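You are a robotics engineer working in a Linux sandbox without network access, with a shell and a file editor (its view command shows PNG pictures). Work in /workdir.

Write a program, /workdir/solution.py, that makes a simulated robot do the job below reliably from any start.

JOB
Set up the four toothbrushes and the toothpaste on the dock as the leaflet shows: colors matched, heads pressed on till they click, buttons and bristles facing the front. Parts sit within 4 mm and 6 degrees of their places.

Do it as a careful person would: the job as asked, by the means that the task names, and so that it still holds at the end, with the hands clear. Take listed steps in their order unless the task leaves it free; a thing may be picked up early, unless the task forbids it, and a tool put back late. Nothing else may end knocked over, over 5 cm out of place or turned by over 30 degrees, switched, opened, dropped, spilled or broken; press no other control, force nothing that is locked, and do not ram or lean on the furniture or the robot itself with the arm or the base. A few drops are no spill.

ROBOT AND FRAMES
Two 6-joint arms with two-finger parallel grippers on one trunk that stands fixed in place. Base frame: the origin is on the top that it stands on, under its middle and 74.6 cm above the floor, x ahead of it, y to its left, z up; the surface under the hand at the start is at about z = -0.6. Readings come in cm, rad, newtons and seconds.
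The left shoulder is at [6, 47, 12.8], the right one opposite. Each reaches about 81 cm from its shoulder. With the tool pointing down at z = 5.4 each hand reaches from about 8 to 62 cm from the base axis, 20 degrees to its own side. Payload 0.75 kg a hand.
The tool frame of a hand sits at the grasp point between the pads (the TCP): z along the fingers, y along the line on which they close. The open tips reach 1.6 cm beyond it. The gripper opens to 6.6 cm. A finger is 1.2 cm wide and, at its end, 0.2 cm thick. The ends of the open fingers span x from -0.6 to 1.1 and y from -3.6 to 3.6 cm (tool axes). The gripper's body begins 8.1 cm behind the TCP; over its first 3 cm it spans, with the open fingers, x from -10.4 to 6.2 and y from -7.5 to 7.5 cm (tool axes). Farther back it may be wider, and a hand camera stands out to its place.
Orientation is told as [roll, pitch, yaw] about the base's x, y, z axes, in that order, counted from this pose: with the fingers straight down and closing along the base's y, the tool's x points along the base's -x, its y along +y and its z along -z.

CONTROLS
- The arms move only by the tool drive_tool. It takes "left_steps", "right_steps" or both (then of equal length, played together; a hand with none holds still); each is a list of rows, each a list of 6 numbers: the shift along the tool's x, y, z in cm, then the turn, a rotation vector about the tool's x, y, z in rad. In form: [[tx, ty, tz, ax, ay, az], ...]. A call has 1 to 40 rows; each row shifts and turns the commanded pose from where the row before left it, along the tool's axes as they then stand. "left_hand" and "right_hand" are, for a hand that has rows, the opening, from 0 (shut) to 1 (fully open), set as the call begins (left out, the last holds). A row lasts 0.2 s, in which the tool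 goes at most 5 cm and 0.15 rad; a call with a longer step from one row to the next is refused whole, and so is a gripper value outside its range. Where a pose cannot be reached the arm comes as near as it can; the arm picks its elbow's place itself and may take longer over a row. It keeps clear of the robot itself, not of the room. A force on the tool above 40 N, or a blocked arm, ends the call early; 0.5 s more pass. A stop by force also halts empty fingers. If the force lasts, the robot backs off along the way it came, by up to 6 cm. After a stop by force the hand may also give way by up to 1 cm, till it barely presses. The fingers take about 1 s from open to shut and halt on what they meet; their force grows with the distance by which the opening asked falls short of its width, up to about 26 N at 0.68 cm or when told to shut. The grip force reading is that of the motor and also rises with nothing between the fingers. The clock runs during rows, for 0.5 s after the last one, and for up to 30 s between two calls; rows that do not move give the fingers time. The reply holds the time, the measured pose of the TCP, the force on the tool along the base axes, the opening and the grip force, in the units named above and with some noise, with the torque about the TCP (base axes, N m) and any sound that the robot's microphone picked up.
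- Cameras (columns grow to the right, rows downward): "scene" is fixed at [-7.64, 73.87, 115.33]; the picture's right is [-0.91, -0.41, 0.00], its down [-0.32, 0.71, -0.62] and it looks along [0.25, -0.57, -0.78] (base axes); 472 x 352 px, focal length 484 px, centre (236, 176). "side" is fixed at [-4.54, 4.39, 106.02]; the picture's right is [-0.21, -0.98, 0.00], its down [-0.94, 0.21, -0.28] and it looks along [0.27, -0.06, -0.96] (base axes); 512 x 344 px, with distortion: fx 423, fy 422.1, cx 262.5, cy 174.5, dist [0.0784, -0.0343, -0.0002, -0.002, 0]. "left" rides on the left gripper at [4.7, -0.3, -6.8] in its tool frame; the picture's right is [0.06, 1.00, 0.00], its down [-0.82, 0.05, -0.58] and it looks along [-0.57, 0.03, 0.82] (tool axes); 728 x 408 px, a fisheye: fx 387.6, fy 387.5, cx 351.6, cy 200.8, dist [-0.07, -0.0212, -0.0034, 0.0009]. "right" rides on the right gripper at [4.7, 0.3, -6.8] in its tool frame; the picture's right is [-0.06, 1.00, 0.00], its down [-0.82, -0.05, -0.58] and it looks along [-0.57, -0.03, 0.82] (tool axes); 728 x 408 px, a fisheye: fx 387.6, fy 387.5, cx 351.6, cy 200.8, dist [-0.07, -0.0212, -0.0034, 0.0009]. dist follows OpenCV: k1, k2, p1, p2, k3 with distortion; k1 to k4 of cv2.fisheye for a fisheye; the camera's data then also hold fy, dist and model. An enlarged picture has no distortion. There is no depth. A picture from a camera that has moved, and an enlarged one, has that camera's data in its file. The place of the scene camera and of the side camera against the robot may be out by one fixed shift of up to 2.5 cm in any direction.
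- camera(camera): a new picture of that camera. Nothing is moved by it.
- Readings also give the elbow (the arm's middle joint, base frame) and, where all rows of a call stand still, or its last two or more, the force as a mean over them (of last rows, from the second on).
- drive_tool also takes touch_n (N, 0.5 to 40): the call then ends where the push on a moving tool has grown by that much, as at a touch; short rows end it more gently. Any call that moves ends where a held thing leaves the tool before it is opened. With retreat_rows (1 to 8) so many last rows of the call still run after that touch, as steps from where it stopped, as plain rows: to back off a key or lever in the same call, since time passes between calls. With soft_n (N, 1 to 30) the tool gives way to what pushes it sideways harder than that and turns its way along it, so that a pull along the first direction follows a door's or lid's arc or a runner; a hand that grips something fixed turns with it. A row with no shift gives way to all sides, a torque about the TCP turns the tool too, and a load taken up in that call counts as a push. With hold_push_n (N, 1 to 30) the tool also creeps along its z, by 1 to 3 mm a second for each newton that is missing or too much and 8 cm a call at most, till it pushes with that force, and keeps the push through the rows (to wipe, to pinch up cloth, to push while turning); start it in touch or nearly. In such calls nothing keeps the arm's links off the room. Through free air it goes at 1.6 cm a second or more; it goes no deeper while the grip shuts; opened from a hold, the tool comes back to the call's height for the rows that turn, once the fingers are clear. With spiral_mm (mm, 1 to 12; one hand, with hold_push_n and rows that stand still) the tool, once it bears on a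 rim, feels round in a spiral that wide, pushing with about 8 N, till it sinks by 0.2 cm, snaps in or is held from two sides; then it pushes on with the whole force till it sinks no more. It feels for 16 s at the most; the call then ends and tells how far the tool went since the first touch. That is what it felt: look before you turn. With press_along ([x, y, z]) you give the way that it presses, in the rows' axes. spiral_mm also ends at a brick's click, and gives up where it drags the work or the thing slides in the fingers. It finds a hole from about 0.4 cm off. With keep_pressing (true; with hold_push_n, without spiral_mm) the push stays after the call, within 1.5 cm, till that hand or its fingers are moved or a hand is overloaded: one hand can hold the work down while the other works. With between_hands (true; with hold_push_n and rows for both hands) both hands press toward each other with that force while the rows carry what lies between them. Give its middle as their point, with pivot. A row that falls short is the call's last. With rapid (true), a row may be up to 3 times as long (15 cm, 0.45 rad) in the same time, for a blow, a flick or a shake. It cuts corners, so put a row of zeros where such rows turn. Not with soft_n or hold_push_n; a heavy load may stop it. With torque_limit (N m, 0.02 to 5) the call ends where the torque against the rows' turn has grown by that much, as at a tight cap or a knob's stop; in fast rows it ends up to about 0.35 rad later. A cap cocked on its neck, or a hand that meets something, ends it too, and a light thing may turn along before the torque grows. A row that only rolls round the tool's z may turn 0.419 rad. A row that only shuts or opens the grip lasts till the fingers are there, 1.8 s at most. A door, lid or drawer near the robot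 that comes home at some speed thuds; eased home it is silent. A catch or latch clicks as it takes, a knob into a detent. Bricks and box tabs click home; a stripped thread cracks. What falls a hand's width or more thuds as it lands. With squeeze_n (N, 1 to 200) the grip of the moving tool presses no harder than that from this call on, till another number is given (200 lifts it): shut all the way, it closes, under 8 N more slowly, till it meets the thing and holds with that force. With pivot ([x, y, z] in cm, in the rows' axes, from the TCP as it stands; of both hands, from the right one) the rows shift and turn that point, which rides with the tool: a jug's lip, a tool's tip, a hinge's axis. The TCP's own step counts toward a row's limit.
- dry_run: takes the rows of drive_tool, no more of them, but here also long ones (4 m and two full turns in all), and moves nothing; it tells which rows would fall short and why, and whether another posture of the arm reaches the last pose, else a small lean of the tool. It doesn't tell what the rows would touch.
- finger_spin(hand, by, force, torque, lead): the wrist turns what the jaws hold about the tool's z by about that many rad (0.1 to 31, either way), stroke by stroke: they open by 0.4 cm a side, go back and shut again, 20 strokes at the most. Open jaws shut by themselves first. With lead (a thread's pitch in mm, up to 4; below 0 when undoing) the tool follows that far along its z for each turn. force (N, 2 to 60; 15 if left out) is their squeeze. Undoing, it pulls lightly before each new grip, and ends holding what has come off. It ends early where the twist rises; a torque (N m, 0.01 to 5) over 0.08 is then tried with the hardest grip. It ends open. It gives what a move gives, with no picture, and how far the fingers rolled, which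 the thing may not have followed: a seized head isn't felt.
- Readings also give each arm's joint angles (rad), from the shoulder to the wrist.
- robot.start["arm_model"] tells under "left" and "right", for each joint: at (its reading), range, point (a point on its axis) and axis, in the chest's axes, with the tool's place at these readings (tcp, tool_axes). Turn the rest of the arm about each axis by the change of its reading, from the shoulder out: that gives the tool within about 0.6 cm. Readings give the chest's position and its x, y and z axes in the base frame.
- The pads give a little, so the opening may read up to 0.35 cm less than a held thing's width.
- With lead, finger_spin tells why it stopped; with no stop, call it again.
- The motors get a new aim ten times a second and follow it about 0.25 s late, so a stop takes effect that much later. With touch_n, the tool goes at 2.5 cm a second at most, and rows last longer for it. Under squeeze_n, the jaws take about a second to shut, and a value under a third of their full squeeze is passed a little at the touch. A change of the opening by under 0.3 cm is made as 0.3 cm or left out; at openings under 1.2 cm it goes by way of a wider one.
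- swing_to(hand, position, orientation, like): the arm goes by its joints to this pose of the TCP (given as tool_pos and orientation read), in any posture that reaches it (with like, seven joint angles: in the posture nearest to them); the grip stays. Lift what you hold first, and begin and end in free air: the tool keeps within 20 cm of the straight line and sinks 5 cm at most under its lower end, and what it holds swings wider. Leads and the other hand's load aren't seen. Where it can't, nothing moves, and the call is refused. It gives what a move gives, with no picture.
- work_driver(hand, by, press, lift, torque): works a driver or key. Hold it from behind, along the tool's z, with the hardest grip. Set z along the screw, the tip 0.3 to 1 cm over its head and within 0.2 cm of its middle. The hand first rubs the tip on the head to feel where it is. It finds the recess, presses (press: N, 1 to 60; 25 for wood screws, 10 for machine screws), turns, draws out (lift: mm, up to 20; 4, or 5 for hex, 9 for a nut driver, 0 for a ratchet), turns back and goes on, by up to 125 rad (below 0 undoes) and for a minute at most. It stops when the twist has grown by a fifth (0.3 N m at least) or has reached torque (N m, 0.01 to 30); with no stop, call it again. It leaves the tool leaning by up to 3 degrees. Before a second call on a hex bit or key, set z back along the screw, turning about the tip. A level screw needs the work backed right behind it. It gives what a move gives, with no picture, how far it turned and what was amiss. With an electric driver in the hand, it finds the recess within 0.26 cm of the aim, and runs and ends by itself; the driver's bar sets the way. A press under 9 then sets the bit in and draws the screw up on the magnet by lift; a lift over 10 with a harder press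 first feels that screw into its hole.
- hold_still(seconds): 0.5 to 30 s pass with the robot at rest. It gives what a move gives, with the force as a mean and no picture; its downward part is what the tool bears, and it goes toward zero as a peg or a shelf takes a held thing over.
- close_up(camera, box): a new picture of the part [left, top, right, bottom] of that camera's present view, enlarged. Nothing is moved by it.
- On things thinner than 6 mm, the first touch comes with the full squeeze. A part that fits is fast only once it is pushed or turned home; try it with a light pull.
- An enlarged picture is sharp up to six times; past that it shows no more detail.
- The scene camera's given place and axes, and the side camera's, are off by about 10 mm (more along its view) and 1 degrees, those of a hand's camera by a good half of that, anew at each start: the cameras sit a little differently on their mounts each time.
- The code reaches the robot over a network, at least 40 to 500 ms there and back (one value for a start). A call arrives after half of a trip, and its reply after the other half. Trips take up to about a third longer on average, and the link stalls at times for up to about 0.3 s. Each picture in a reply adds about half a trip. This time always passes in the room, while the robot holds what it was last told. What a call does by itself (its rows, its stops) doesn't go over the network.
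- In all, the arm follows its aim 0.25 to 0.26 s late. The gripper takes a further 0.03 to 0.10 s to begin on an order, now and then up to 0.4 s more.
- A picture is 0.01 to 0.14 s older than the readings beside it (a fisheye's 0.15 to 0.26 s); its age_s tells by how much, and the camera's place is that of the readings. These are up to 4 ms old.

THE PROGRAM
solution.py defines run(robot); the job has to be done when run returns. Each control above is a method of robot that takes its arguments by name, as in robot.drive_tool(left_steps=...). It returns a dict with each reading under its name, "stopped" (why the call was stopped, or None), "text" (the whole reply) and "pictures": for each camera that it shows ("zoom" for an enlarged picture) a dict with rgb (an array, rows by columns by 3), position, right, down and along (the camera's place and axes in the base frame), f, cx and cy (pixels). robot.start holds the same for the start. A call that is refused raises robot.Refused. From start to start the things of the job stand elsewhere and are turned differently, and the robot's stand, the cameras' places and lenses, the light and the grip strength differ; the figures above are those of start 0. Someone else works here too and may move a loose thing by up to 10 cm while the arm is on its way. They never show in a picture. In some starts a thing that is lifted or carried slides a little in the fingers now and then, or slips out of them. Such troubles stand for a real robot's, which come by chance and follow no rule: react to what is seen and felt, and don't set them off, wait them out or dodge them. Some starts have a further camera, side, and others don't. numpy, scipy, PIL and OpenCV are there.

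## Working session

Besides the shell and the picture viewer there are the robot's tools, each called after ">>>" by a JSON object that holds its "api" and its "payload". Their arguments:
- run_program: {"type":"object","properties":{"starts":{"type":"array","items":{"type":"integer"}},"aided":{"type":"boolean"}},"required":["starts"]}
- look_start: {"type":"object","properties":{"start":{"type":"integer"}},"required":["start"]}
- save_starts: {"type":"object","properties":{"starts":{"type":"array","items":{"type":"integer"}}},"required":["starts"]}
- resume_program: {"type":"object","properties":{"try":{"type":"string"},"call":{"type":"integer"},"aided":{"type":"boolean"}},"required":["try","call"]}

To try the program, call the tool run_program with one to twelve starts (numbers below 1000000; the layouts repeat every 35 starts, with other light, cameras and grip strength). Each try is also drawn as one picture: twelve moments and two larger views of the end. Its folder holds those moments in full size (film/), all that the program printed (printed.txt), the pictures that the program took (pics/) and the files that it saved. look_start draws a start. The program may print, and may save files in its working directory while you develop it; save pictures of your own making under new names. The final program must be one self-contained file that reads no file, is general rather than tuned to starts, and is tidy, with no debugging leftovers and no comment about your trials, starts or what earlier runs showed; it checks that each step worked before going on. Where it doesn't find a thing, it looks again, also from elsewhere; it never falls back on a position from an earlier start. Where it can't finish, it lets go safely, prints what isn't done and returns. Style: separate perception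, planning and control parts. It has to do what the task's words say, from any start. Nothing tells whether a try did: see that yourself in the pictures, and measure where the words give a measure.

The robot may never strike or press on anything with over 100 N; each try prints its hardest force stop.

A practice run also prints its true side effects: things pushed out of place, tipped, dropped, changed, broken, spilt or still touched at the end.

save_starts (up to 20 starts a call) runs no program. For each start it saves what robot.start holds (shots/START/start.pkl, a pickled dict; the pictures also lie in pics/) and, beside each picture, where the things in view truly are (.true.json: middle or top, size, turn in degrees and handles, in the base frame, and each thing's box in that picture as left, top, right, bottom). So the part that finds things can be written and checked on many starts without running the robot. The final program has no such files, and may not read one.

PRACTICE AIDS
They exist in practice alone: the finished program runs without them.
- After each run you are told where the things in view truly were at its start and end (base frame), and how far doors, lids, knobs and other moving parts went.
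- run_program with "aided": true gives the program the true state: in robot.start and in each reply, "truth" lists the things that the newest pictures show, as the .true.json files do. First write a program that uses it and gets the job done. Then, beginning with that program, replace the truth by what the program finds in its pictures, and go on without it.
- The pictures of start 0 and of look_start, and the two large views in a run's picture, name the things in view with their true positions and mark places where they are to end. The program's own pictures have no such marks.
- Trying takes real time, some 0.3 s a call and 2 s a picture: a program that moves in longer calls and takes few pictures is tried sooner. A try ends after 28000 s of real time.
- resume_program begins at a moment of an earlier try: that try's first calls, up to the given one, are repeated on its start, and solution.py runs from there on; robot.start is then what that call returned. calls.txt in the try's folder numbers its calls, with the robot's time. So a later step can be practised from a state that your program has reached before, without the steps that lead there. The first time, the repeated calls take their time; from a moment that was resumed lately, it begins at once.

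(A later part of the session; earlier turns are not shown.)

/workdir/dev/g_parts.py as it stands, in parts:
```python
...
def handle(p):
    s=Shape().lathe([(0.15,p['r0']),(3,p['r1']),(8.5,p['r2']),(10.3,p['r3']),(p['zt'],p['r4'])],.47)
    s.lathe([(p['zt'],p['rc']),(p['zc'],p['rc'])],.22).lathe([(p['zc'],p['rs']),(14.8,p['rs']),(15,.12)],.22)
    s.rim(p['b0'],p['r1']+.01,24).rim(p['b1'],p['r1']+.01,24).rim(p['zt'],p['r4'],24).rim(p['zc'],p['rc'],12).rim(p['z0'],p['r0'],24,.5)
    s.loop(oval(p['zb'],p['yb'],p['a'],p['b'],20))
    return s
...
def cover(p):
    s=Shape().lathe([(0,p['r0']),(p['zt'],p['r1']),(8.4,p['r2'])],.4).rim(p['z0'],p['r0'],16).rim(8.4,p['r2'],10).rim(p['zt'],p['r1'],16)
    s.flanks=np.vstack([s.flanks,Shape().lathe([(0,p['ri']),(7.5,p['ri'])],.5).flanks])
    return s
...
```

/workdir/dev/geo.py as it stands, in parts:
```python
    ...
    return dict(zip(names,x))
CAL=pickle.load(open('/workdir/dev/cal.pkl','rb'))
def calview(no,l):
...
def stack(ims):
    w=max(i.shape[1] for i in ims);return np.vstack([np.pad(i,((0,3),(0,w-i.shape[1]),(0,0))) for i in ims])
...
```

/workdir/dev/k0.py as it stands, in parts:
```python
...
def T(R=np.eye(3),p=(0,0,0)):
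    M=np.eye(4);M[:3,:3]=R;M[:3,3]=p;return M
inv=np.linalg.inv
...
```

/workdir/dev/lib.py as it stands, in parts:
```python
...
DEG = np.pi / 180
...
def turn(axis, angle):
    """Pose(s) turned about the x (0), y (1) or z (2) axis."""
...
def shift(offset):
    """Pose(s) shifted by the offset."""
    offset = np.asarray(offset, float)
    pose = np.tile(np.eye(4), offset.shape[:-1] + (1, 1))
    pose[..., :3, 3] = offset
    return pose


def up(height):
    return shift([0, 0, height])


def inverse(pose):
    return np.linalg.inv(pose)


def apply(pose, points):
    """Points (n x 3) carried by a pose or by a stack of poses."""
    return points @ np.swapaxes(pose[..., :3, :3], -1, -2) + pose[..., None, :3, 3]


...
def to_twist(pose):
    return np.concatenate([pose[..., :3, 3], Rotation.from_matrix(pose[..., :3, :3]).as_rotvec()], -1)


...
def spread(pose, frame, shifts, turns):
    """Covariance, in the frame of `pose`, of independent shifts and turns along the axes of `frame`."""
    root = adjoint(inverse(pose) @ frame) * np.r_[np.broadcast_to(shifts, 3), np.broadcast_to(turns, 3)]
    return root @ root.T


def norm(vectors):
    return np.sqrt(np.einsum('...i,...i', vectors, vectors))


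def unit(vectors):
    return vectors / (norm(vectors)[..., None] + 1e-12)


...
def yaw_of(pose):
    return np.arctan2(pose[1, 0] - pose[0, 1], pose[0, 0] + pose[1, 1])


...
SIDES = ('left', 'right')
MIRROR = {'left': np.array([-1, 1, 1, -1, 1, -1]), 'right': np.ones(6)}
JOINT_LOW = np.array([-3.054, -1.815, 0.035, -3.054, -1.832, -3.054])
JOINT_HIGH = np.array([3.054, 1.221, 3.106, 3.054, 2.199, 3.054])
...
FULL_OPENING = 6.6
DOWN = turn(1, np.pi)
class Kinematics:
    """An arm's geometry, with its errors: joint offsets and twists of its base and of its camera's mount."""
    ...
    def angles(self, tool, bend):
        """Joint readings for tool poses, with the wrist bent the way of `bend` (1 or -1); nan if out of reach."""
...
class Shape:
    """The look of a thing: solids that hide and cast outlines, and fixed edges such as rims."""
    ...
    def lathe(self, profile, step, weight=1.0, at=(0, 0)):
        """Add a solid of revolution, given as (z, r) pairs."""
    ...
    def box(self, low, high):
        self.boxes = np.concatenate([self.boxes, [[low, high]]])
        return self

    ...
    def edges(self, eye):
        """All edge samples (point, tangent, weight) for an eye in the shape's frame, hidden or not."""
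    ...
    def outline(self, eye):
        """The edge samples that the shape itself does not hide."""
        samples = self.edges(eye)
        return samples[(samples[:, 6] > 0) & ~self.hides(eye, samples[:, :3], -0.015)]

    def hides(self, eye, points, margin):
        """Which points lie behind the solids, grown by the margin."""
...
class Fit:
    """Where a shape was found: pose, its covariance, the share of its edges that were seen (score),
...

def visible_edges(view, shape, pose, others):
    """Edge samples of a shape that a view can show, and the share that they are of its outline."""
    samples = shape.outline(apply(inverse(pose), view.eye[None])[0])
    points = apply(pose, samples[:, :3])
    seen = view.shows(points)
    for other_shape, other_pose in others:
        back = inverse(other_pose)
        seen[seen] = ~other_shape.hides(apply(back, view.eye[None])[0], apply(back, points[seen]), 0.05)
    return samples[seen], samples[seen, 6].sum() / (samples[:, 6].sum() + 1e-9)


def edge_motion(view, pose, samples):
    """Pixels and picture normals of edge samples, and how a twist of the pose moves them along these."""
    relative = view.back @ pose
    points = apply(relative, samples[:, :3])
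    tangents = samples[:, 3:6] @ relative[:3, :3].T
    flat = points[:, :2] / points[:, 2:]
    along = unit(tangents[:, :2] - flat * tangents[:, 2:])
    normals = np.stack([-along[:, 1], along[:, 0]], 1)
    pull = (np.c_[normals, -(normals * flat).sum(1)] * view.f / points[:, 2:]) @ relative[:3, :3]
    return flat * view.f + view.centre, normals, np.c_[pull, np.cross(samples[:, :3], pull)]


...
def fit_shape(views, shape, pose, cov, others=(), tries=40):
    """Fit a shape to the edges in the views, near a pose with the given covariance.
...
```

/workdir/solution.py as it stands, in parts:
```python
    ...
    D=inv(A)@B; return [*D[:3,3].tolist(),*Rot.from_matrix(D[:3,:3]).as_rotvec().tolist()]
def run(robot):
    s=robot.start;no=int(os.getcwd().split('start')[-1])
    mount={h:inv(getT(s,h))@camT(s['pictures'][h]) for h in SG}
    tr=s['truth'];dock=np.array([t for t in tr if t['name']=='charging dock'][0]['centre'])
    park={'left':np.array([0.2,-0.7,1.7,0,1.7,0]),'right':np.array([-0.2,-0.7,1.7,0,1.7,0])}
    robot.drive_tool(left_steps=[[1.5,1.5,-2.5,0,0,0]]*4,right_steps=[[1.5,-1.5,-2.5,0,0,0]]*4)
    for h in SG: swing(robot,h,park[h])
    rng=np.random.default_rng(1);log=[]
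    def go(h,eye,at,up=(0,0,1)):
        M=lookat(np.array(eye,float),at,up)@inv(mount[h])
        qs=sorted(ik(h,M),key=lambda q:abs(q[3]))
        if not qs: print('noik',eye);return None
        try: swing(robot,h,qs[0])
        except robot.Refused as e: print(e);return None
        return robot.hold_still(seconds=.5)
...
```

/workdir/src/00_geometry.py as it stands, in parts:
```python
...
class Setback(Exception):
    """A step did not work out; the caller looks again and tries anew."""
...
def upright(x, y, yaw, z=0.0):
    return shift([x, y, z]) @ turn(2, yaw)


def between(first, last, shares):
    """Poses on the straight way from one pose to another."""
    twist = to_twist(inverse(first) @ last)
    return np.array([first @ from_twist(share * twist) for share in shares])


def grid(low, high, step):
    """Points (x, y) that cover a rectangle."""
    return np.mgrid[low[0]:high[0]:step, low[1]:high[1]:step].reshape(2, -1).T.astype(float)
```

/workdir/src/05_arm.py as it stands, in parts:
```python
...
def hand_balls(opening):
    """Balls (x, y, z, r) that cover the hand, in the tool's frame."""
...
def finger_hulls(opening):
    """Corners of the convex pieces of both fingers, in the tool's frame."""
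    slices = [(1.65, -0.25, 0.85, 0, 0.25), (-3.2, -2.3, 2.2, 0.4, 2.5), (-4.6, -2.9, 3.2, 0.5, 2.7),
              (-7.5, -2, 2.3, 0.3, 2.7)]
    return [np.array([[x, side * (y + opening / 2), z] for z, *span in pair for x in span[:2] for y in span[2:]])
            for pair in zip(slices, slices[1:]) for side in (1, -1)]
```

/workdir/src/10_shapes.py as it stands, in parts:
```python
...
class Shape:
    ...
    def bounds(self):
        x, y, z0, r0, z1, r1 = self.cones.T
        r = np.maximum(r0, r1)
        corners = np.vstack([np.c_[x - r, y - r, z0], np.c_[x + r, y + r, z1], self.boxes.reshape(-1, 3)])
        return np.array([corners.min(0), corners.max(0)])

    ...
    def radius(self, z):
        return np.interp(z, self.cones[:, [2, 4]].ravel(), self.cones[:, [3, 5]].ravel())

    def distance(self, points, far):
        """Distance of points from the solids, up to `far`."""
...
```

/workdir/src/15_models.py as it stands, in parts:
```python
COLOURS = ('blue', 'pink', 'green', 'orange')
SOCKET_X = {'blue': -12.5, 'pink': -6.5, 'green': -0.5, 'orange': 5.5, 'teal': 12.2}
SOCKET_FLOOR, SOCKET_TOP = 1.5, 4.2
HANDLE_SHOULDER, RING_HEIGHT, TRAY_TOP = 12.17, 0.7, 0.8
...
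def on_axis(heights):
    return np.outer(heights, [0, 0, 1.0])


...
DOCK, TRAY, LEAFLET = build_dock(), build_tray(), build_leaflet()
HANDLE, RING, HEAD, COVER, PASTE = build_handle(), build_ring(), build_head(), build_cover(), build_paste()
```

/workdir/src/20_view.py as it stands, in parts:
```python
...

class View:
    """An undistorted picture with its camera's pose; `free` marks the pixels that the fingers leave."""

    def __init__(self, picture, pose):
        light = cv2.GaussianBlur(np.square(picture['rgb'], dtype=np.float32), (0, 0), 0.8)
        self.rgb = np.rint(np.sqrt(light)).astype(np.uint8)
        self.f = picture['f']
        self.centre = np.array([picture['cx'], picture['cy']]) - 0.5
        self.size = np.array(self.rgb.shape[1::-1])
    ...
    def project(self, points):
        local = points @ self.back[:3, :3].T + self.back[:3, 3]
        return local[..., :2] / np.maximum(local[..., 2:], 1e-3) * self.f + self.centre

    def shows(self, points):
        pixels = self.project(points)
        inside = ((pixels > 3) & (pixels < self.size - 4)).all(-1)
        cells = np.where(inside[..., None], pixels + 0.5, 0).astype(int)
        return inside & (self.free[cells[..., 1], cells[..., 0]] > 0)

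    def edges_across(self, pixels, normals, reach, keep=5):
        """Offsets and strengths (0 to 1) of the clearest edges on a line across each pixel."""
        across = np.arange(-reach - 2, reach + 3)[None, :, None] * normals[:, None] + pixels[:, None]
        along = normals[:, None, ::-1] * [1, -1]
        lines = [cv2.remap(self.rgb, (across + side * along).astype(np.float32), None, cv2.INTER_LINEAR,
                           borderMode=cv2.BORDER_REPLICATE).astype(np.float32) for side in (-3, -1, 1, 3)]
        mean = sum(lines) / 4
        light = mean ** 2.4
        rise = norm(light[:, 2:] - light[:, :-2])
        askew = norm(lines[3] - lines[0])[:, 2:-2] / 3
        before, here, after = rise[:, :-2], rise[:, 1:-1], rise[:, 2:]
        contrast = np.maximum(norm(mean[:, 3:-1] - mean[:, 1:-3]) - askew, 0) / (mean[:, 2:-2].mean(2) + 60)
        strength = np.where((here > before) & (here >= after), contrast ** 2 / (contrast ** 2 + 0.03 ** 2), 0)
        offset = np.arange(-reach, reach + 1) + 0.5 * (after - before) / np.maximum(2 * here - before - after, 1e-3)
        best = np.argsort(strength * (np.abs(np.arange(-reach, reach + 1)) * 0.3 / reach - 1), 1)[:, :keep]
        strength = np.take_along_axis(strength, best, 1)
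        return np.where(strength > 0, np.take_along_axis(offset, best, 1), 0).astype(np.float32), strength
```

View /workdir/view/a.png

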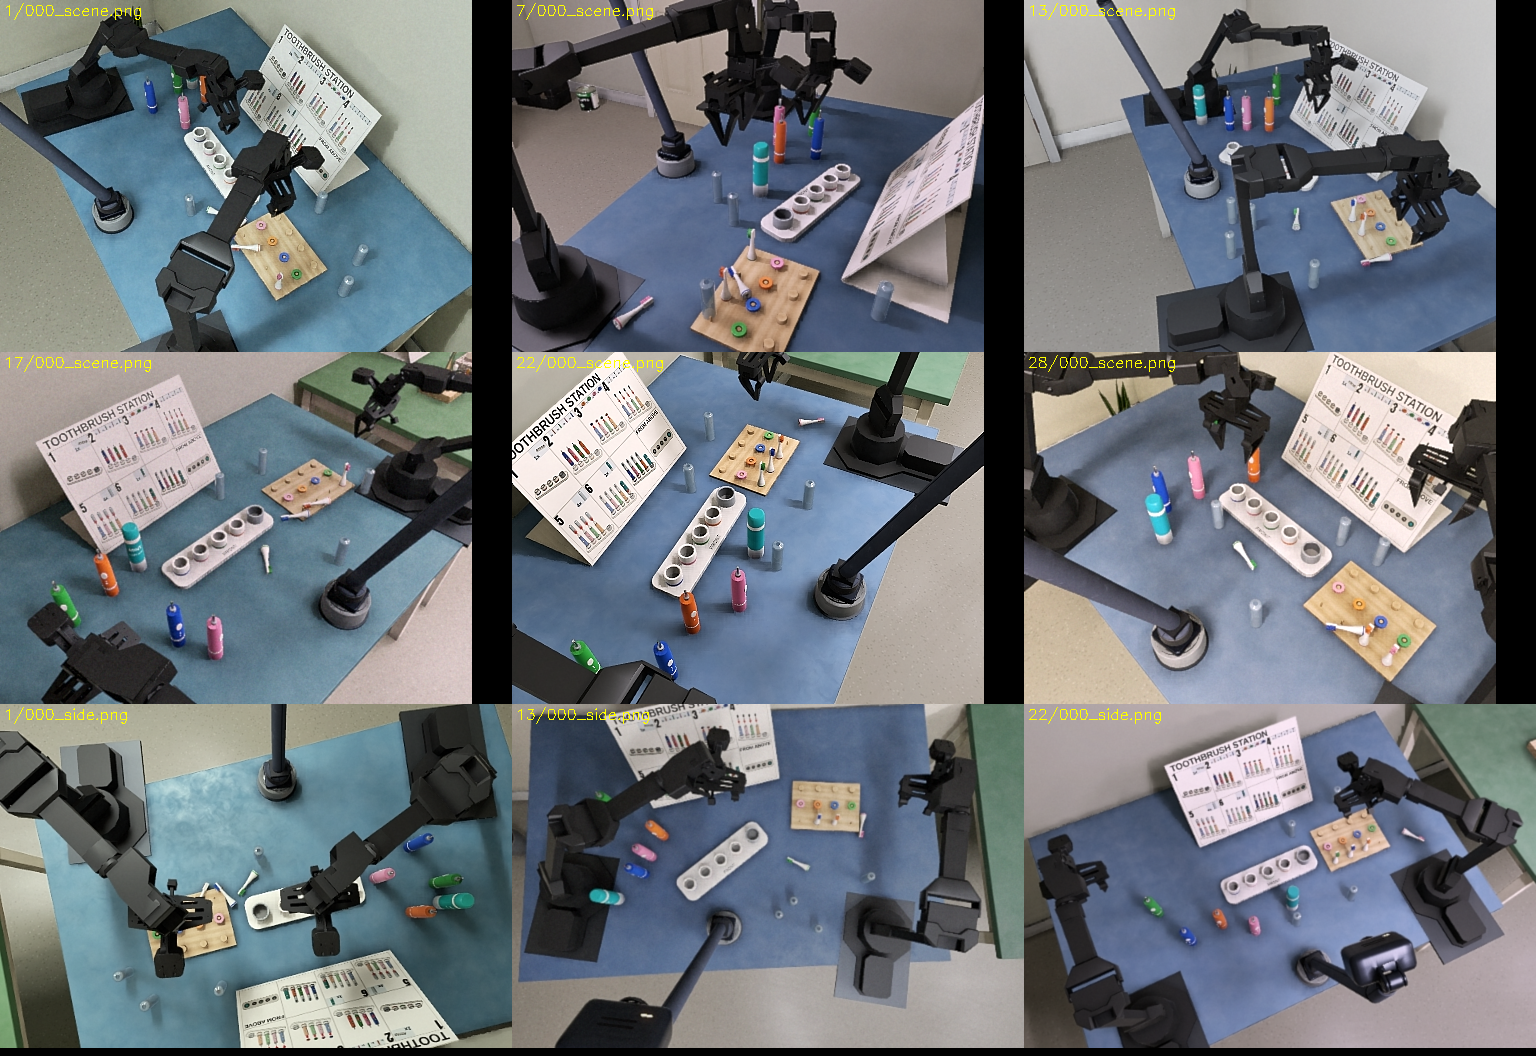

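```bash
cd /workdir && cat >> src/15_models.py <<'EOF'
TRUNK = Shape('trunk').lathe([(0, 6.3), (5, 6.3), (14, 4), (100, 3)], 999)
ARM_BASE = Shape('arm base').box([-22, -10.2, 0], [10.2, 10.2, 1.2]).lathe([(1, 9), (2.5, 6.5), (17, 6)], 999)
ARM_BASE.box([-19, -5, 0], [0, 5, 6])
PARKED_ARM = Shape('parked arm').box([-20, -8, 20], [28, 8, 70])


class Thing:
    """A thing on the table: its shape and colour, its pose (None while unknown) and what it belongs on."""

    def __init__(self, shape, colour, support=None, seat=None):
        self.shape, self.colour, self.support, self.seat = shape, colour, support, seat
        self.name = f'{colour} {shape.name}'
        self.pose = None
        self.seated = False

    @property
    def middle(self):
        return apply(self.pose, self.shape.bounds).mean(0)

    @property
    def corners(self):
        return apply(self.pose, self.shape.corners)

    @property
    def goal(self):
        return self.support.pose @ self.seat


class Scene:
    """All that is known of the table, whose top is the plane z = 0.  `parts` is in the leaflet's order."""

    def __init__(self, shoulders):
        self.dock, self.tray, self.leaflet = Thing(DOCK, 'white'), Thing(TRAY, 'wood'), Thing(LEAFLET, 'white')
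        sockets = {colour: shift([x, 0, SOCKET_FLOOR]) for colour, x in SOCKET_X.items()}
        handles = [Thing(HANDLE, colour, self.dock, sockets[colour]) for colour in COLOURS]
        on_ring = up(HANDLE_SHOULDER + RING_HEIGHT)
        self.steps = [handles,
                      [Thing(RING, handle.colour, handle, up(HANDLE_SHOULDER)) for handle in handles],
                      [Thing(HEAD, handle.colour, handle, on_ring) for handle in handles],
                      [Thing(COVER, 'clear', handle, on_ring) for handle in handles],
                      [Thing(PASTE, 'teal', self.dock, sockets['teal'])]]
        self.parts = sum(self.steps, [])
        self.things = [self.dock, self.tray, self.leaflet] + self.parts
        self.bases = {side: upright(*shoulder[:2], 0) for side, shoulder in shoulders.items()}

    def solids(self, without=()):
        """(shape, pose) of all that stands on the table."""
        things = [(thing.shape, thing.pose) for thing in self.things if thing.pose is not None and thing not in without]
        return things + [(TRUNK, np.eye(4))] + [(ARM_BASE, pose) for pose in self.bases.values()]

    def screens(self, without=()):
        """The solids that cannot be seen through."""
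        return [(shape, pose) for shape, pose in self.solids(without) if shape is not COVER]
EOF
python3 - <<'EOF'
s=open('/workdir/src/20_view.py').read()
s=s.replace('''    def edges_across(''','''    def cover(self, corners, margin):
        """Mark the pixels behind a convex body as not free."""
        hull = cv2.convexHull(np.clip(self.project(corners), -1e5, 1e5).astype(np.int32))
        cv2.fillConvexPoly(self.free, hull, 0)
        cv2.polylines(self.free, [hull], True, 0, int(2 * margin) + 1)

    def cue(self, colour):
        """How well each pixel goes with a colour, from 0 to 1.  Clear things show only by their edges."""
        rgb = self.rgb.astype(np.float32)
        if colour == 'white':
            grey = np.minimum(np.minimum(rgb[..., 0], rgb[..., 1]), rgb[..., 2])
            return np.log(np.maximum(grey, 60) / 60) / 1.45
        logs = np.log(rgb + 8)
        if colour == 'clear':
            grey = cv2.GaussianBlur(np.log(rgb @ np.float32([0.2, 0.4, 0.4]) + 30), (0, 0), 1)
            slope = cv2.magnitude(cv2.Sobel(grey, -1, 1, 0), cv2.Sobel(grey, -1, 0, 1)) / 8
            return cv2.dilate(slope / (slope + 0.012), np.ones((5, 5), np.uint8))
        tint = np.float32(TINTS[colour])
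        chroma = logs[..., ::2] - logs[..., 1:2]
        along, aside = chroma @ tint / (tint @ tint), chroma @ (tint[::-1] * np.float32([1, -1])) / (tint @ tint)
        return np.clip(np.minimum(along, 1) - np.maximum(np.abs(aside) - 0.2 * along, 0), 0, 1)

    def edges_across(''')
s=s.replace('''class View:''','''# Colours as log(red / green) and log(blue / green).
TINTS = {'blue': (-0.6, 0.7), 'pink': (0.24, 0.13), 'green': (-0.6, -0.5), 'orange': (0.42, -0.62),
         'teal': (-1.1, 0.03), 'wood': (0.1, -0.2)}


class View:''')
open('/workdir/src/20_view.py','w').write(s)
s=open('/workdir/src/30_fit.py').read()
a=s.index('def visible_edges');b=s.index('def edge_motion')
s=s[:a]+'''def hidden(eye, points, screens):
    """Which points lie behind one of the screens, given as (shape, pose)."""
    result = np.zeros(len(points), bool)
    for shape, pose in screens:
        local = apply(inverse(pose), np.vstack([eye, points]))
        if (local.min(0) < shape.bounds[1]).all() and (local.max(0) > shape.bounds[0]).all():
            result |= shape.hides(local[0], local[1:], 0.03)
    return result


def visible_edges(view, shape, pose, screens):
    """Edge samples of a shape that a view can show, and the share that they are of its outline."""
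    samples = shape.outline(apply(inverse(pose), view.eye[None])[0])
    points = apply(pose, samples[:, :3])
    seen = view.shows(points)
    if seen.any():
        seen[seen] = ~hidden(view.eye, points[seen], screens)
    return samples[seen], samples[seen, 6].sum() / (samples[:, 6].sum() + 1e-9)


'''+s[b:].replace('others','screens')
open('/workdir/src/30_fit.py','w').write(s)
EOF
cat > src/35_search.py <<'EOF'
def probe_contrast(view, cue, shape, stance, places):
    """How much more the cue shows on the shape than beside it, and the share of its probes that are
    in view, with the shape in one stance at each of the places (n x 3)."""
    rotation = (view.back @ stance)[:3, :3].astype(np.float32)
    origins = apply(view.back, places + stance[:3, 3]).T.astype(np.float32)
    x, y, z = shape.probes.astype(np.float32).T[..., None]
    across = unit(np.cross(origins.T, rotation[:, 2])).T if shape.slender else rotation[:, 0]
    right, down, depth = (origins[i] + x * across[i] + (y * rotation[i, 1] + z * rotation[i, 2]) for i in range(3))
    scale = np.float32(view.f) / np.maximum(depth, 1)
    column = np.clip(right * scale + float(view.centre[0] + 0.5), 0, cue.shape[1] - 1).astype(np.int32)
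    row = np.clip(down * scale + float(view.centre[1] + 0.5), 0, cue.shape[0] - 1).astype(np.int32)
    values = cue.take(row * cue.shape[1] + column)
    seen = values.min(0) >= 0
    contrast = np.clip(np.minimum(values[0], values[1]) - np.maximum(values[2], values[3]), 0, 0.25) * 4
    return (contrast * seen).mean(0), seen.mean(0)


def scan(views, shape, colour, stances, places, count):
    """The likeliest poses of a shape, among the given stances at the given places."""
    total, seen = np.zeros((2, len(stances), len(places)), np.float32)
    for view in views:
        pixels = view.project(places + [0, 0, apply(stances[0], shape.probes[:, 0])[:, 2].mean()])
        near = np.flatnonzero((np.abs(pixels - view.size / 2) < 0.58 * view.size).all(1))
        if len(near):
            cue = np.where(view.free > 0, view.cue(colour), np.float32(-1))
            cue[[0, -1]] = cue[:, [0, -1]] = -1
            for index, stance in enumerate(stances):
                contrast, share = probe_contrast(view, cue, shape, stance, places[near])
                total[index, near] += contrast
                seen[index, near] += share
    scores = total / (seen + 0.7)
    best, poses = scores.max(0), []
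    while len(poses) < count and best.max() > 0.1:
        place = np.argmax(best)
        poses.append(shift(places[place]) @ stances[np.argmax(scores[:, place])])
        best[norm(places - places[place]) < 1.6] = 0
    return poses


def standing(count=1):
    """Upright stances, evenly turned."""
    return turn(2, np.arange(count) * 2 * np.pi / count)


def lying(shape, count, tilt=np.pi / 2):
    """Stances of a slender thing on its side, with its middle over the origin."""
    foot = shape.radius(0) * np.sin(tilt)
    return standing(count) @ shift([-shape.height / 2 * np.sin(tilt), 0, foot]) @ turn(1, tilt)


class Calibration:
    """Finds the errors of both arms, and the dock's place, from the hand cameras' sightings of the dock."""

    def __init__(self, nominal):
        self.nominal = nominal
        self.sightings = {side: [] for side in SIDES}
        self.sizes = np.r_[Kinematics.ERROR_SIZES, Kinematics.ERROR_SIZES, 1e3, 1e3, 1e2]
        self.state = np.zeros(len(self.sizes))
        self.root = np.diag(self.sizes)

    def kinematics(self, side, state=None):
        errors = (self.state if state is None else state)[:36].reshape(2, 18)[SIDES.index(side)]
        return Kinematics(self.nominal[side].base[:3, 3], self.nominal[side].mount, errors)

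    def dock_pose(self):
        return upright(*self.state[36:])

    def expected(self, side, q, state):
        """The dock's pose in the camera's frame."""
        return inverse(self.kinematics(side, state).camera(q)) @ upright(*state[36:])

    def doubt(self, side, q):
        """Covariance of the dock's pose as the camera would see it from joint angles q (... x 6)."""
        back = inverse(self.expected(side, q, self.state))
        root = np.stack([to_twist(back @ self.expected(side, q, self.state + 0.01 * column)) / 0.01
                         for column in self.root.T], -1)
        return root @ np.swapaxes(root, -1, -2)

    def misfits(self, state):
        parts = [state / self.sizes]
        for side, sightings in self.sightings.items():
            if sightings:
                q, seen, weight = (np.array(column) for column in zip(*sightings))
                parts.append((weight @ to_twist(inverse(seen) @ self.expected(side, q, state))[..., None]).ravel())
        return np.concatenate(parts)

    def add(self, side, q, view, fit):
        if not any(self.sightings.values()):
            self.state[36:] = *fit.pose[:2, 3], yaw_of(fit.pose)
        weight = np.linalg.inv(np.linalg.cholesky(0.15 * fit.cov + SIGHTING_NOISE))
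        self.sightings[side].append((q, view.back @ fit.pose, weight))
        for loss in ('linear', 'soft_l1'):
            result = least_squares(self.misfits, self.state, loss=loss, f_scale=3, x_scale='jac', max_nfev=6)
            self.state = result.x
        self.root = np.linalg.cholesky(np.linalg.inv(result.jac.T @ result.jac))


SIGHTING_NOISE = np.diag(np.repeat([0.04, 0.0013], 3) ** 2)
EOF
cat > src/50_paths.py <<'EOF'
# ======================================================================================
# Planning
# ======================================================================================

class Space:
    """The room that one arm has among the solids, with a given opening and load (shape, pose in the hand)."""

    FAR = 3.0
    JOINT_REACH = np.array([45, 45, 35, 25, 25, 22])

    def __init__(self, kinematics, solids, opening, load=None, floor=0.0):
        self.kinematics, self.floor = kinematics, floor
        self.solids = [(shape, inverse(pose)) for shape, pose in solids]
        self.balls = hand_balls(opening)
        if load is not None:
            shape, pose = load
            heights = np.arange(0.35, shape.height, 1.0)
            self.balls = np.vstack([self.balls, np.c_[apply(pose, on_axis(heights)), shape.radius(heights)]])

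    def clearances(self, q):
        """Middles of the balls that cover the arm, and the free distance round each, for joint angles (n x 6)."""
        elbow, wrist, tool = self.kinematics.links(q)
        shoulder, elbow, wrist = self.kinematics.base[:3, 3], elbow[:, None, :3, 3], wrist[:, None, :3, 3]
        shares = np.array([[0], [0.18], [0.36], [0.54], [0.72]])
        links = np.hstack([elbow + shares * (shoulder - elbow), elbow + shares[1:] * (wrist - elbow)])
        hand = apply(tool, self.balls[:, :3])
        middles, radii = np.hstack([hand, links]), np.r_[self.balls[:, 3], np.full(links.shape[1], 3.5)]
        free = middles[..., 2] - self.floor
        for shape, back in self.solids:
            free = np.minimum(free, shape.distance(middles @ back[:3, :3].T + back[:3, 3], self.FAR + 4))
        squares = (hand * hand).sum(2)[:, :, None] + (links * links).sum(2)[:, None] - 2 * hand @ links.swapaxes(1, 2)
        free[:, :hand.shape[1]] = np.minimum(free[:, :hand.shape[1]], np.sqrt(np.abs(squares.min(2))) - 3.5
                                             + 9 * (self.balls[:, 2] < -13))
        return middles, np.minimum(free - radii, self.FAR)

    def room(self, q):
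        """The least free distance for each row of joint angles; -1 where they are out of range."""
        result = np.full(len(q), -1.0)
        usable = in_range(q)
        if usable.any():
            result[usable] = self.clearances(q[usable])[1].min(1)
        return result

    def length(self, first, last):
        return norm((last - first) * self.JOINT_REACH)

    def waypoints(self, q, count):
        """Random postures near q that are lifted or drawn back from it."""
        tool = self.kinematics.tool(q)
        size = RANDOM.uniform(2, 22, (count, 1))
        away = np.array([0, 0, 1]) - RANDOM.uniform(0, 0.9, (count, 1)) * tool[:3, 2] + RANDOM.normal(0, 0.2, (count, 3))
        tucked = q + size / 22 * (np.r_[q[0], -0.5, 1.2, q[3:]] - q + RANDOM.normal(0, 0.2, (count, 6)))
        return np.vstack([self.kinematics.angles(shift(size * unit(away)) @ tool), tucked])

    def path(self, start, goal):
        """Joint angles, from start to goal, between which the arm can go straight and keep clear."""
        end_middles, end_free = self.clearances(np.array([start, goal]))

        def clear(q, margin):
            middles, free = self.clearances(q)
            needed = end_free[:, None] - 0.1 + 0.06 * margin * (norm(middles - end_middles[:, None]) - 0.5)
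            return (free >= np.minimum(needed.min(0), margin)).all(1)

        for count, margin in ((8, 2.8), (20, 2.4), (40, 1.6), (50, 0.9)):
            nodes = np.vstack([self.waypoints(q, count) for q in (start, goal, (start + goal) / 2)])
            nodes = nodes[in_range(nodes)]
            nodes = np.vstack([start, goal, nodes[clear(nodes, margin)]])
            lengths = self.length(nodes[:, None], nodes) + 6
            checked = np.zeros(lengths.shape, bool)
            for _ in range(8 * count):
                before = dijkstra(lengths, indices=1, return_predecessors=True)[1]
                if before[0] < 0:
                    break
                route = [0]
                while route[-1] != 1:
                    route.append(before[route[-1]])
                for a, b in zip(route, route[1:]):
                    if not checked[a, b] and not clear(np.linspace(nodes[a], nodes[b], int(lengths[a, b])), margin).all():
                        lengths[a, b] = lengths[b, a] = np.inf
                        break
                    checked[a, b] = True
                else:
                    return nodes[route]
        raise Setback('no clear path')


def in_range(q):
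    return ((q > JOINT_LOW) & (q < JOINT_HIGH)).all(-1)


def vantages(kinematics, targets, distances, elevations):
    """Joint angles (nan if out of reach) from which the hand's camera looks at each target from a random side."""
    count = len(targets)
    camera = (shift(targets) @ turn(2, RANDOM.uniform(-np.pi, np.pi, count))
              @ turn(0, np.pi / 2 + RANDOM.uniform(*elevations, count) * DEG) @ turn(2, RANDOM.normal(0, 0.4, count))
              @ shift(on_axis(-RANDOM.uniform(*distances, count))) @ turn(0, -0.08))
    return kinematics.angles(camera @ inverse(kinematics.mount))


def in_frame(camera, points):
    """Which points a hand's camera has in its picture, clear of the open fingers, from each of its poses."""
    local = apply(inverse(camera), points)
    x, y, z = np.abs(local[..., 0]), local[..., 1], local[..., 2]
    return (x < 0.8 * z) & (np.abs(y) < 0.55 * z) & ((y < -0.2 * z) | (x < 0.35 * z))
EOF
cat > src/70_control.py <<'EOF'
# ======================================================================================
# Control
# ======================================================================================

class Arm:
    """One arm with its gripper and camera.  `aim` is the commanded posture, `q` the one that is read."""

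    # The soft joints stop short of their aim: by SAG for each N m of weight, and by friction against their way.
    SAG = np.array([0, 2.7, 2.3, 10, 10, 0]) * 1e-3
    LOAD_FRICTION = np.array([0, 1.1, 0.8, 0, 0, 0]) * 1e-3
    FRICTION = np.array([2, 5.2, 3, 2.5, 2.5, 2.4]) * 1e-3

    def __init__(self, robot, side):
        self.robot, self.side = robot, side
        self.lens = robot.start['pictures'][side]
        shoulder = np.add(robot.start['arm_model'][side]['point'][1], robot.start['chest position'])
        self.nominal = Kinematics(shoulder + BASE_HEIGHT[:3, 3], inverse(self.read_tool(robot.start)) @ read_camera(self.lens))
        self.true = self.nominal
        self.note(robot.start)
        self.aim, self.way, self.trim = None, np.zeros(6), np.zeros(6)
        self.load = None

    def read_tool(self, reply):
        pose = shift(reply[f'{self.side}_tool_pos'])
        pose[:3, :3] = Rotation.from_euler('xyz', reply[f'{self.side}_orientation']).as_matrix()
        return BASE_HEIGHT @ pose @ DOWN

    def note(self, reply):
        self.reply = reply
        self.q = self.nominal.angles(self.read_tool(reply))
        self.width = reply[f'{self.side}_width']

    @property
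    def tool(self):
        return self.true.tool(self.q)

    def lead(self, q, way):
        """How far the aim has to lie ahead of the joint angles q, for joints that go the given ways."""
        elbow, wrist, tool = self.nominal.links(q[..., None, :] + np.vstack([np.eye(6), np.zeros(6)]) * 1e-4)
        energy = 0.088 * (elbow[..., 2, 3] - tool[..., 2, 0]) + 0.083 * wrist[..., 2, 3] + 0.034 * tool[..., 2, 3]
        torque = (energy[..., :6] - energy[..., 6:]) / 1e-4
        return self.SAG * torque + way * (self.LOAD_FRICTION * np.abs(torque) + self.FRICTION)

    def take_aim(self):
        """Command the present posture outright: the aim is not known at the start or after a stop."""
        self.aim = self.q + self.lead(self.q, 0)
        pose = inverse(BASE_HEIGHT) @ self.nominal.tool(self.aim) @ DOWN
        self.note(self.robot.swing_to(
            hand=self.side, position=pose[:3, 3].tolist(), like=np.insert(self.aim * MIRROR[self.side], 2, 0).tolist(),
            orientation=Rotation.from_matrix(pose[:3, :3]).as_euler('xyz').tolist()))

    def send(self, aims, **options):
        """Play the aims, one in each row."""
        for first in range(0, len(aims), 40):
            poses = self.nominal.tool(np.vstack([self.aim, aims[first:first + 40]]))
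            rows = to_twist(inverse(poses[:-1]) @ poses[1:]).round(6)
            self.note(self.robot.drive_tool(**{f'{self.side}_steps': rows.tolist()}, **options))
            self.aim = aims[first:first + 40][-1]
            if self.reply['stopped']:
                reason = self.reply['stopped']
                self.take_aim()
                raise Setback(f'the {self.side} arm was stopped: {reason}')

    def follow(self, path, pace=1.0, push=0.0):
        """Go through the joint angles of a path, easing in and out; `push` is added to the last aim."""
        path = np.vstack([np.linspace(a, b, 12, endpoint=False) for a, b in zip(path, path[1:])] + [path[-1]])
        poses = self.nominal.tool(path)
        steps = to_twist(inverse(poses[:-1]) @ poses[1:])
        effort = np.max([norm(steps[:, :3]) / 3.6, norm(steps[:, 3:]) / 0.115, np.abs(np.diff(path, axis=0)).max(1) / 0.2], 0)
        progress = np.r_[0, np.cumsum(effort + 1e-9)] / pace
        count = int(progress[-1] + 3)
        speeds = np.minimum(np.minimum(np.arange(1, count + 1) / 2, (count - 0.5 - np.arange(count)) / 3), 1)
        marks = np.cumsum(speeds) / speeds.sum()
        q = np.array([np.interp(marks * progress[-1], progress, joint) for joint in path.T]).T
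        ways, turning_point = [], self.q
        for row in q:
            moved = np.abs(row - turning_point) > 0.001
            self.way = np.where(moved, np.sign(row - turning_point), self.way)
            turning_point = np.where(moved, row, turning_point)
            ways.append(self.way)
        aims = q + self.lead(q, np.array(ways)) + self.trim + marks[:, None] * push
        self.send(self.shorten(aims))

    def shorten(self, aims):
        """Split the steps between aims that are too long for a row."""
        aims = np.vstack([self.aim, aims])
        poses = self.nominal.tool(aims)
        steps = to_twist(inverse(poses[:-1]) @ poses[1:])
        counts = 1 + np.maximum(norm(steps[:, :3]) / 4.8, norm(steps[:, 3:]) / 0.145).astype(int)
        return np.vstack([np.linspace(a, b, count + 1)[1:] for a, b, count in zip(aims, aims[1:], counts)])

    def learn(self):
        """After a move through free air, take over part of what the joints fell short by."""
        self.trim += 0.6 * (self.aim - self.q - self.lead(self.q, self.way) - self.trim)

    def line(self, *tools):
        """Joint angles along straight lines from the present pose through the given ones."""
        poses = np.vstack([between(a, b, np.linspace(0.2, 1, 5)) for a, b in zip((self.tool,) + tools, tools)])
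        path = np.vstack([self.q, self.true.angles(poses)])
        if not np.abs(np.diff(path, axis=0)).max() < 0.7:
            raise Setback(f'the {self.side} arm cannot go straight there')
        return path

    def slide(self, *tools, pace=0.5):
        self.follow(self.line(*tools), pace)
        self.learn()

    def grip(self, opening, **options):
        self.send(self.aim[None], **{f'{self.side}_hand': float(np.clip(opening / FULL_OPENING, 0, 1))}, **options)

    def look(self, points=None):
        """A view through the hand's camera, enlarged round the points if there are any."""
        height, width = self.lens['rgb'].shape[:2]
        pixels = np.array([[0.11 * width, 0], [0.87 * width, height]])
        if points is not None:
            local = apply(inverse(self.true.camera(self.q)), points)
            angle = np.minimum(np.arctan2(norm(local[:, :2]), local[:, 2]), 1.2)
            bent = angle * np.polyval([*self.lens['dist'][::-1], 1], angle ** 2)
            pixels = unit(local[:, :2]) * bent[:, None] * self.lens['f'] + [self.lens['cx'], self.lens['cy']]
        low = np.clip(pixels.min(0) - 8, 0, [width - 80, height - 80])
        high = np.clip(pixels.max(0) + 8, low + 80, [width, height])
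        picture = self.robot.close_up(camera=self.side, box=[int(edge) for edge in (*low, *high)])['pictures']['zoom']
        self.q = self.nominal.angles(read_camera(picture) @ inverse(self.nominal.mount))
        view = View(picture, self.true.camera(self.q))
        for corners in finger_hulls(self.width):
            view.cover(apply(self.tool, corners), 0.008 * view.f)
        return view


BASE_HEIGHT = up(0.6)


def read_camera(picture):
    pose = shift(picture['position'])
    pose[:3, :3] = Rotation.from_matrix(np.array([picture['right'], picture['down'], picture['along']]).T).as_matrix()
    return BASE_HEIGHT @ pose
EOF
cat > src/80_job.py <<'EOF'
# ======================================================================================
# The job
# ======================================================================================

WORK_AREA = (-6, -68), (66, 56)
ABOVE_ALL = 19.0


class Cell:
    """The robot at its table: moves the arms safely and keeps the scene up to date."""

    def __init__(self, robot):
        self.arms = {side: Arm(robot, side) for side in SIDES}
        self.scene = Scene({side: arm.nominal.base[:3, 3] for side, arm in self.arms.items()})
        self.floor = ABOVE_ALL
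        self.views = []

    def space(self, arm, opening=None, without=(), loaded=True):
        other = SIDES[1 - SIDES.index(arm.side)]
        solids = self.scene.solids(without) + [(PARKED_ARM, self.scene.bases[other])]
        if self.scene.leaflet.pose is None:
            solids.append((Shape('unseen').box([52, -70, 0], [99, 70, 30]), np.eye(4)))
        return Space(arm.true, solids, arm.width if opening is None else opening, arm.load if loaded else None, self.floor)

    def travel(self, arm, q):
        for other in self.arms.values():
            if other is not arm:
                self.park(other)
        arm.follow(self.space(arm).path(arm.q, q))
        arm.learn()

    def park(self, arm):
        rest = np.array([0, -0.7, 1.7, 0, 1.7, 0])
        if np.abs(arm.q - rest).max() > 0.1:
            arm.follow(self.space(arm).path(arm.q, rest))

    def wake(self):
        """Lift both hands over everything and draw them back."""
        for arm in self.arms.values():
            arm.take_aim()
            arm.grip(FULL_OPENING)
            inward = (arm.true.base - arm.tool)[:3, 3] * [1, 1, 0]
            rise = max(30 - arm.tool[2, 3], 1)
            arm.slide(shift(unit(inward) * max(norm(inward) - 30, 0) + [0, 0, rise]) @ arm.tool, pace=1)

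    def find_dock(self, view, places):
        fits = [fit_shape([view], DOCK, pose, spread(pose, pose, [0.5, 0.5, 1.2], [0.06, 0.06, 0.04]), tries=80)
                for pose in scan([view], DOCK, 'white', standing(72)[:36], places, 3) for pose in pose @ standing(2)]
        return max(fits, key=lambda fit: fit.score * (fit.shown > 0.5), default=Fit(None, None, 0, 0))

    def calibrate(self):
        """Sight the dock from many sides with each hand, to learn where the hands and cameras truly are."""
        calibration = Calibration({side: arm.nominal for side, arm in self.arms.items()})
        dock, taken = self.scene.dock, []
        for side, arm in self.arms.items():
            for _ in range(30):
                if len(calibration.sightings[side]) == 10:
                    break
                unknown = dock.pose is None
                target = [31, 4, 0] + RANDOM.normal(0, min(2 * len(taken), 9), 3) * [1, 1, 0] if unknown else dock.middle
                q = vantages(arm.true, target + RANDOM.normal(0, 1, (900, 3)), (36, 42) if unknown else (26, 38), (40, 88))
                q = q[self.space(arm).room(q) > 2][:150]
                if unknown:
                    worth = -arm.true.camera(q)[:, 2, 2]
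                else:
                    worth = np.linalg.slogdet(calibration.doubt(side, q) + SIGHTING_NOISE)[1] - 0.5 * norm(q - arm.q)
                self.travel(arm, q[np.argmax(worth)])
                view = arm.look()
                taken.append((view, arm, arm.q))
                fit = Fit(None, None, 0, 0)
                if not unknown:
                    fit = fit_shape([view], DOCK, dock.pose, calibration.doubt(side, arm.q) + 9 * SIGHTING_NOISE, tries=80)
                if fit.score < 0.6:
                    places = np.pad(grid((8, -25), (52, 32), 1), ((0, 0), (0, 1)))
                    fit = max(fit, self.find_dock(view, places), key=lambda fit: fit.score)
                LOG('cal', side, len(q), fit.score, fit.shown)
                if fit.score > 0.6 and fit.shown > 0.5:
                    calibration.add(side, arm.q, view, fit)
                    dock.pose = calibration.dock_pose()
                    for each in self.arms.values():
                        each.true = calibration.kinematics(each.side)
            else:
                raise Setback('the dock was not found')
        for view, arm, q in taken:
            view.place(arm.true.camera(q))
            self.views.append(view)
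        LOG('state', calibration.state, norm(calibration.root))

    def survey(self, points, count):
        """Take new views that together show the points (n x 3) best."""
        views, seen = [], np.zeros(len(points))
        for arm in sorted(self.arms.values(), key=lambda arm: -abs(arm.q[0])):
            own = points[:, 1] * np.sign(arm.true.base[1, 3]) >= 0
            for _ in range(round(count * own.mean())):
                q = vantages(arm.true, RANDOM.choice(points[own], 500), (28, 42), (50, 90))
                q = q[self.space(arm).room(q) > 2]
                cameras = arm.true.camera(q)
                gain = in_frame(cameras, points) * np.minimum(1, 40 / norm(points - cameras[:, None, :3, 3])) ** 3
                worth = gain[:, own] @ 0.25 ** seen[own]
                best = np.argmax(worth * (1 - 0.04 * norm(q - arm.q)))
                self.travel(arm, q[best])
                views.append(arm.look())
                seen += gain[best]
        return views
EOF
cat > dev/hooks.py <<'EOF'
"""development hooks: logging and saving of views"""
import sys,pickle,time,traceback,numpy as np,cv2
np.set_printoptions(precision=3,suppress=True,linewidth=200)
class Dev:
    def __init__(s,robot,G):
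        s.f=open('log.txt','a');s.G=G;s.n=0;s.t=0;s.truth=robot.start.get('truth');s.calls=0;s.robot=robot;s.start=robot.start;s.Refused=robot.Refused
        G['LOG']=s.log;G['SHOW']=s.show;G['DEV']=s
    def __getattr__(s,name):
        def call(**k):
            s.calls+=1;r=getattr(s.robot,name)(**k);s.t=r.get('time_s',s.t);s.truth=r.get('truth',s.truth);s.last=r;return r
        return call
    def log(s,*a):
        print('%4d %6.1f %5.0f'%(s.calls,s.t,time.process_time()),*[round(float(x),3) if isinstance(x,(float,np.floating)) else x for x in a],file=s.f,flush=True)
    def show(s,tag,view,*pairs):
        im=view.rgb[...,::-1].copy()
        for (shape,pose),col in zip(pairs,[(0,255,0),(0,0,255),(255,255,0),(0,255,255)]*9):
            if pose is None: continue
            e,_=s.G['visible_edges'](view,shape,pose,())
            for u in view.project(s.G['apply'](pose,e[:,:3])): cv2.circle(im,tuple(int(a) for a in np.round(u*8)),10,col,-1,cv2.LINE_AA,3)
        cv2.drawContours(im,cv2.findContours(view.free,cv2.RETR_LIST,cv2.CHAIN_APPROX_SIMPLE)[0],-1,(255,0,255),1)
        cv2.imwrite('v%04d_%s.jpg'%(s.calls,tag.replace(' ','_')),im)
        pickle.dump((s.pack(view),[(a.name,b) for a,b in pairs],s.truth),open('v%04d.pkl'%s.calls,'wb'))
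    def pack(s,v): return dict(rgb=cv2.imencode('.png',v.rgb)[1],free=cv2.imencode('.png',v.free)[1],f=v.f,centre=v.centre,pose=v.pose)
EOF
cat > dev/build.py <<'EOF'
import glob,sys,re
src='\n\n'.join(open(f).read() for f in sorted(glob.glob('/workdir/src/*.py')))
open('/workdir/dev/lib.py','w').write(src+'\nLOG=lambda *a:None\nSHOW=lambda *a:None\n')
if 'final' in sys.argv: open('/workdir/solution.py','w').write(re.sub(r'(?m)^ *(LOG|SHOW)\(.*\n','',src))
elif len(sys.argv)>1:
    open('/workdir/solution.py','w').write(src.replace('def run(robot)','def run_job(robot)')+'\n\n'+open('/workdir/dev/'+sys.argv[1]+'.py').read()+'''
def run(robot):
    import sys,traceback;sys.path.insert(0,'/workdir/dev');import hooks
    dev=hooks.Dev(robot,globals())
    try: experiment(dev)
    except Exception: LOG(traceback.format_exc());print(traceback.format_exc()[-300:])
''')
EOF
cat > dev/e_survey.py <<'EOF'
def experiment(robot):
    import pickle
    c=Cell(robot);c.wake();c.calibrate()
    pts=np.pad(grid(*WORK_AREA,4),((0,0),(0,1)),constant_values=2);pts=pts[np.min([norm(pts-b[:3,3]) for b in c.scene.bases.values()],0)>11]
    c.views+=c.survey(pts,10);LOG('surveyed')
    pickle.dump(dict(views=[DEV.pack(v) for v in c.views],dock=c.scene.dock.pose,truth=robot.start.get('truth')),open('survey.pkl','wb'))
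EOF
python3 dev/build.py e_survey && python3 - <<'EOF'
import pickle
s=pickle.load(open('/workdir/shots/0/start.pkl','rb'));print(str(s['arm_model']['left'])[:600])
EOF
```

```text
{'at': [0.96237, 0.61313, 0.0, 0.64507, 0.00227, 1.90276, 0.95627], 'range': [[-3.05433, 3.05433], [-1.81514, 1.22173], [0.0, 0.0], [0.03491, 3.10669], [-3.05433, 3.05433], [-1.8326, 2.19911], [-3.05433, 3.05433]], 'point': [[6.0, 47.0, -4.8], [6.0, 47.0, 0.0], [6.0, 47.0, 0.0], [18.65, 28.84, 21.11], [29.53, 13.23, 27.26], [34.97, 5.42, 30.34], [34.84, 5.57, 19.87]], 'axis': [[0.0, 0.0, -1.0], [0.8205, 0.5716, 0.0], [0.0, 0.0, 0.0], [0.8205, 0.5716, 0.0], [-0.5439, 0.7808, -0.3075], [0.8209, 0.5711, -0.0021], [0.0128, -0.0147, 0.9998]], 'slides': [False, False, False, False, False, False, Fal
```

>>> {"api": "run_program", "payload": {"starts": [0], "aided": true}}

```text
start 0: the program ran to its end; ended at 9 s after 6 calls; force stops 0; side effects: none; picture: runs/009_start0/film.png
truly, at the start (base frame, cm): charging dock middle [31.5, 2.5, 1.5], turned -102.0 degrees; toothbrush handle middle [16.7, 20.8, 6.9], turned -98.0 degrees; marker ring middle [29.2, -30.6, 1.2], turned -90.0 degrees; head cover middle [43.3, -22.2, 3.6], turned 163.0 degrees; toothbrush handle middle [25.1, 27.3, 6.9], turned -61.0 degrees; marker ring middle [29.1, -19.6, 1.2], turned -90.0 degrees; head cover middle [30.1, -45.7, 3.6], turned -96.0 degrees; toothbrush handle middle [38.7, 41.4, 6.9], turned -101.0 degrees; marker ring middle [29.2, -36.1, 1.2], turned -90.0 degrees; head cover middle [7.4, -30.9, 3.6], turned -145.0 degrees; toothbrush handle middle [25.4, 33.6, 6.9], turned -94.0 degrees; marker ring middle [29.2, -25.1, 1.2], turned -90.0 degrees; head cover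 middle [17.6, -5.9, 3.6], turned 34.0 degrees; toothpaste dispenser middle [36.5, 28.1, 6.5], turned -177.0 degrees; brush head middle [21.8, -24.8, 0.7], turned -77.0 degrees; brush head middle [23.7, -36.2, 4.0], turned -90.0 degrees
truly, at the end (base frame, cm): charging dock middle [31.5, 2.5, 1.5], turned -102.0 degrees; toothbrush handle middle [16.7, 20.8, 6.9], turned -98.0 degrees; marker ring middle [29.2, -30.6, 1.2], turned -90.0 degrees; head cover middle [43.3, -22.2, 3.6], turned 163.0 degrees; toothbrush handle middle [25.1, 27.3, 6.9], turned -61.0 degrees; marker ring middle [29.1, -19.6, 1.2], turned -90.0 degrees; head cover middle [30.1, -45.7, 3.6], turned -96.0 degrees; toothbrush handle middle [38.7, 41.4, 6.9], turned -101.0 degrees; marker ring middle [29.2, -36.1, 1.2], turned -90.0 degrees; head cover middle [7.4, -30.9, 3.6], turned -145.0 degrees; toothbrush handle middle [25.4, 33.6, 6.9], turned -94.0 degrees; marker ring middle [29.2, -25.1, 1.2], turned -90.0 degrees; head cover middle [17.6, -5.9, 3.6], turned 34.0 degrees; toothpaste dispenser middle [36.5, 28.1, 6.5], turned -177.0 degrees; brush head middle [21.8, -24.8, 0.7], turned -77.0 degrees; brush head middle [23.7, -36.2, 4.0], turned -90.0 degrees
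 return _wrapfunc(a, 'argmax', axis=axis, out=out, **kwds)
    return bound(*args, **kwds)
ValueError: attempt to get argmax of an empty sequence
```

```bash
cd /workdir && d=$(ls -d runs/* | tail -1); echo $d; cat $d/log.txt | cut -c1-220; head -12 $d/calls.txt | cut -c1-200
```

```text
runs/009_start0
   6    8.6     1 Traceback (most recent call last):
  File "solution.py", line 1082, in run
    try: experiment(dev)
         ~~~~~~~~~~^^^^^
  File "solution.py", line 1074, in experiment
    c=Cell(robot);c.wake();c.calibrate()
                           ~~~~~~~~~~~^^
  File "solution.py", line 1032, in calibrate
    self.travel(arm, q[np.argmax(worth)])
                       ~~~~~~~~~^^^^^^^
    return _wrapfunc(a, 'argmax', axis=axis, out=out, **kwds)
    return bound(*args, **kwds)
ValueError: attempt to get argmax of an empty sequence

1 0.9 s swing_to
2 1.9 s drive_tool
3 4.5 s drive_tool
4 5.5 s swing_to
5 6.5 s drive_tool
6 8.6 s drive_tool
```

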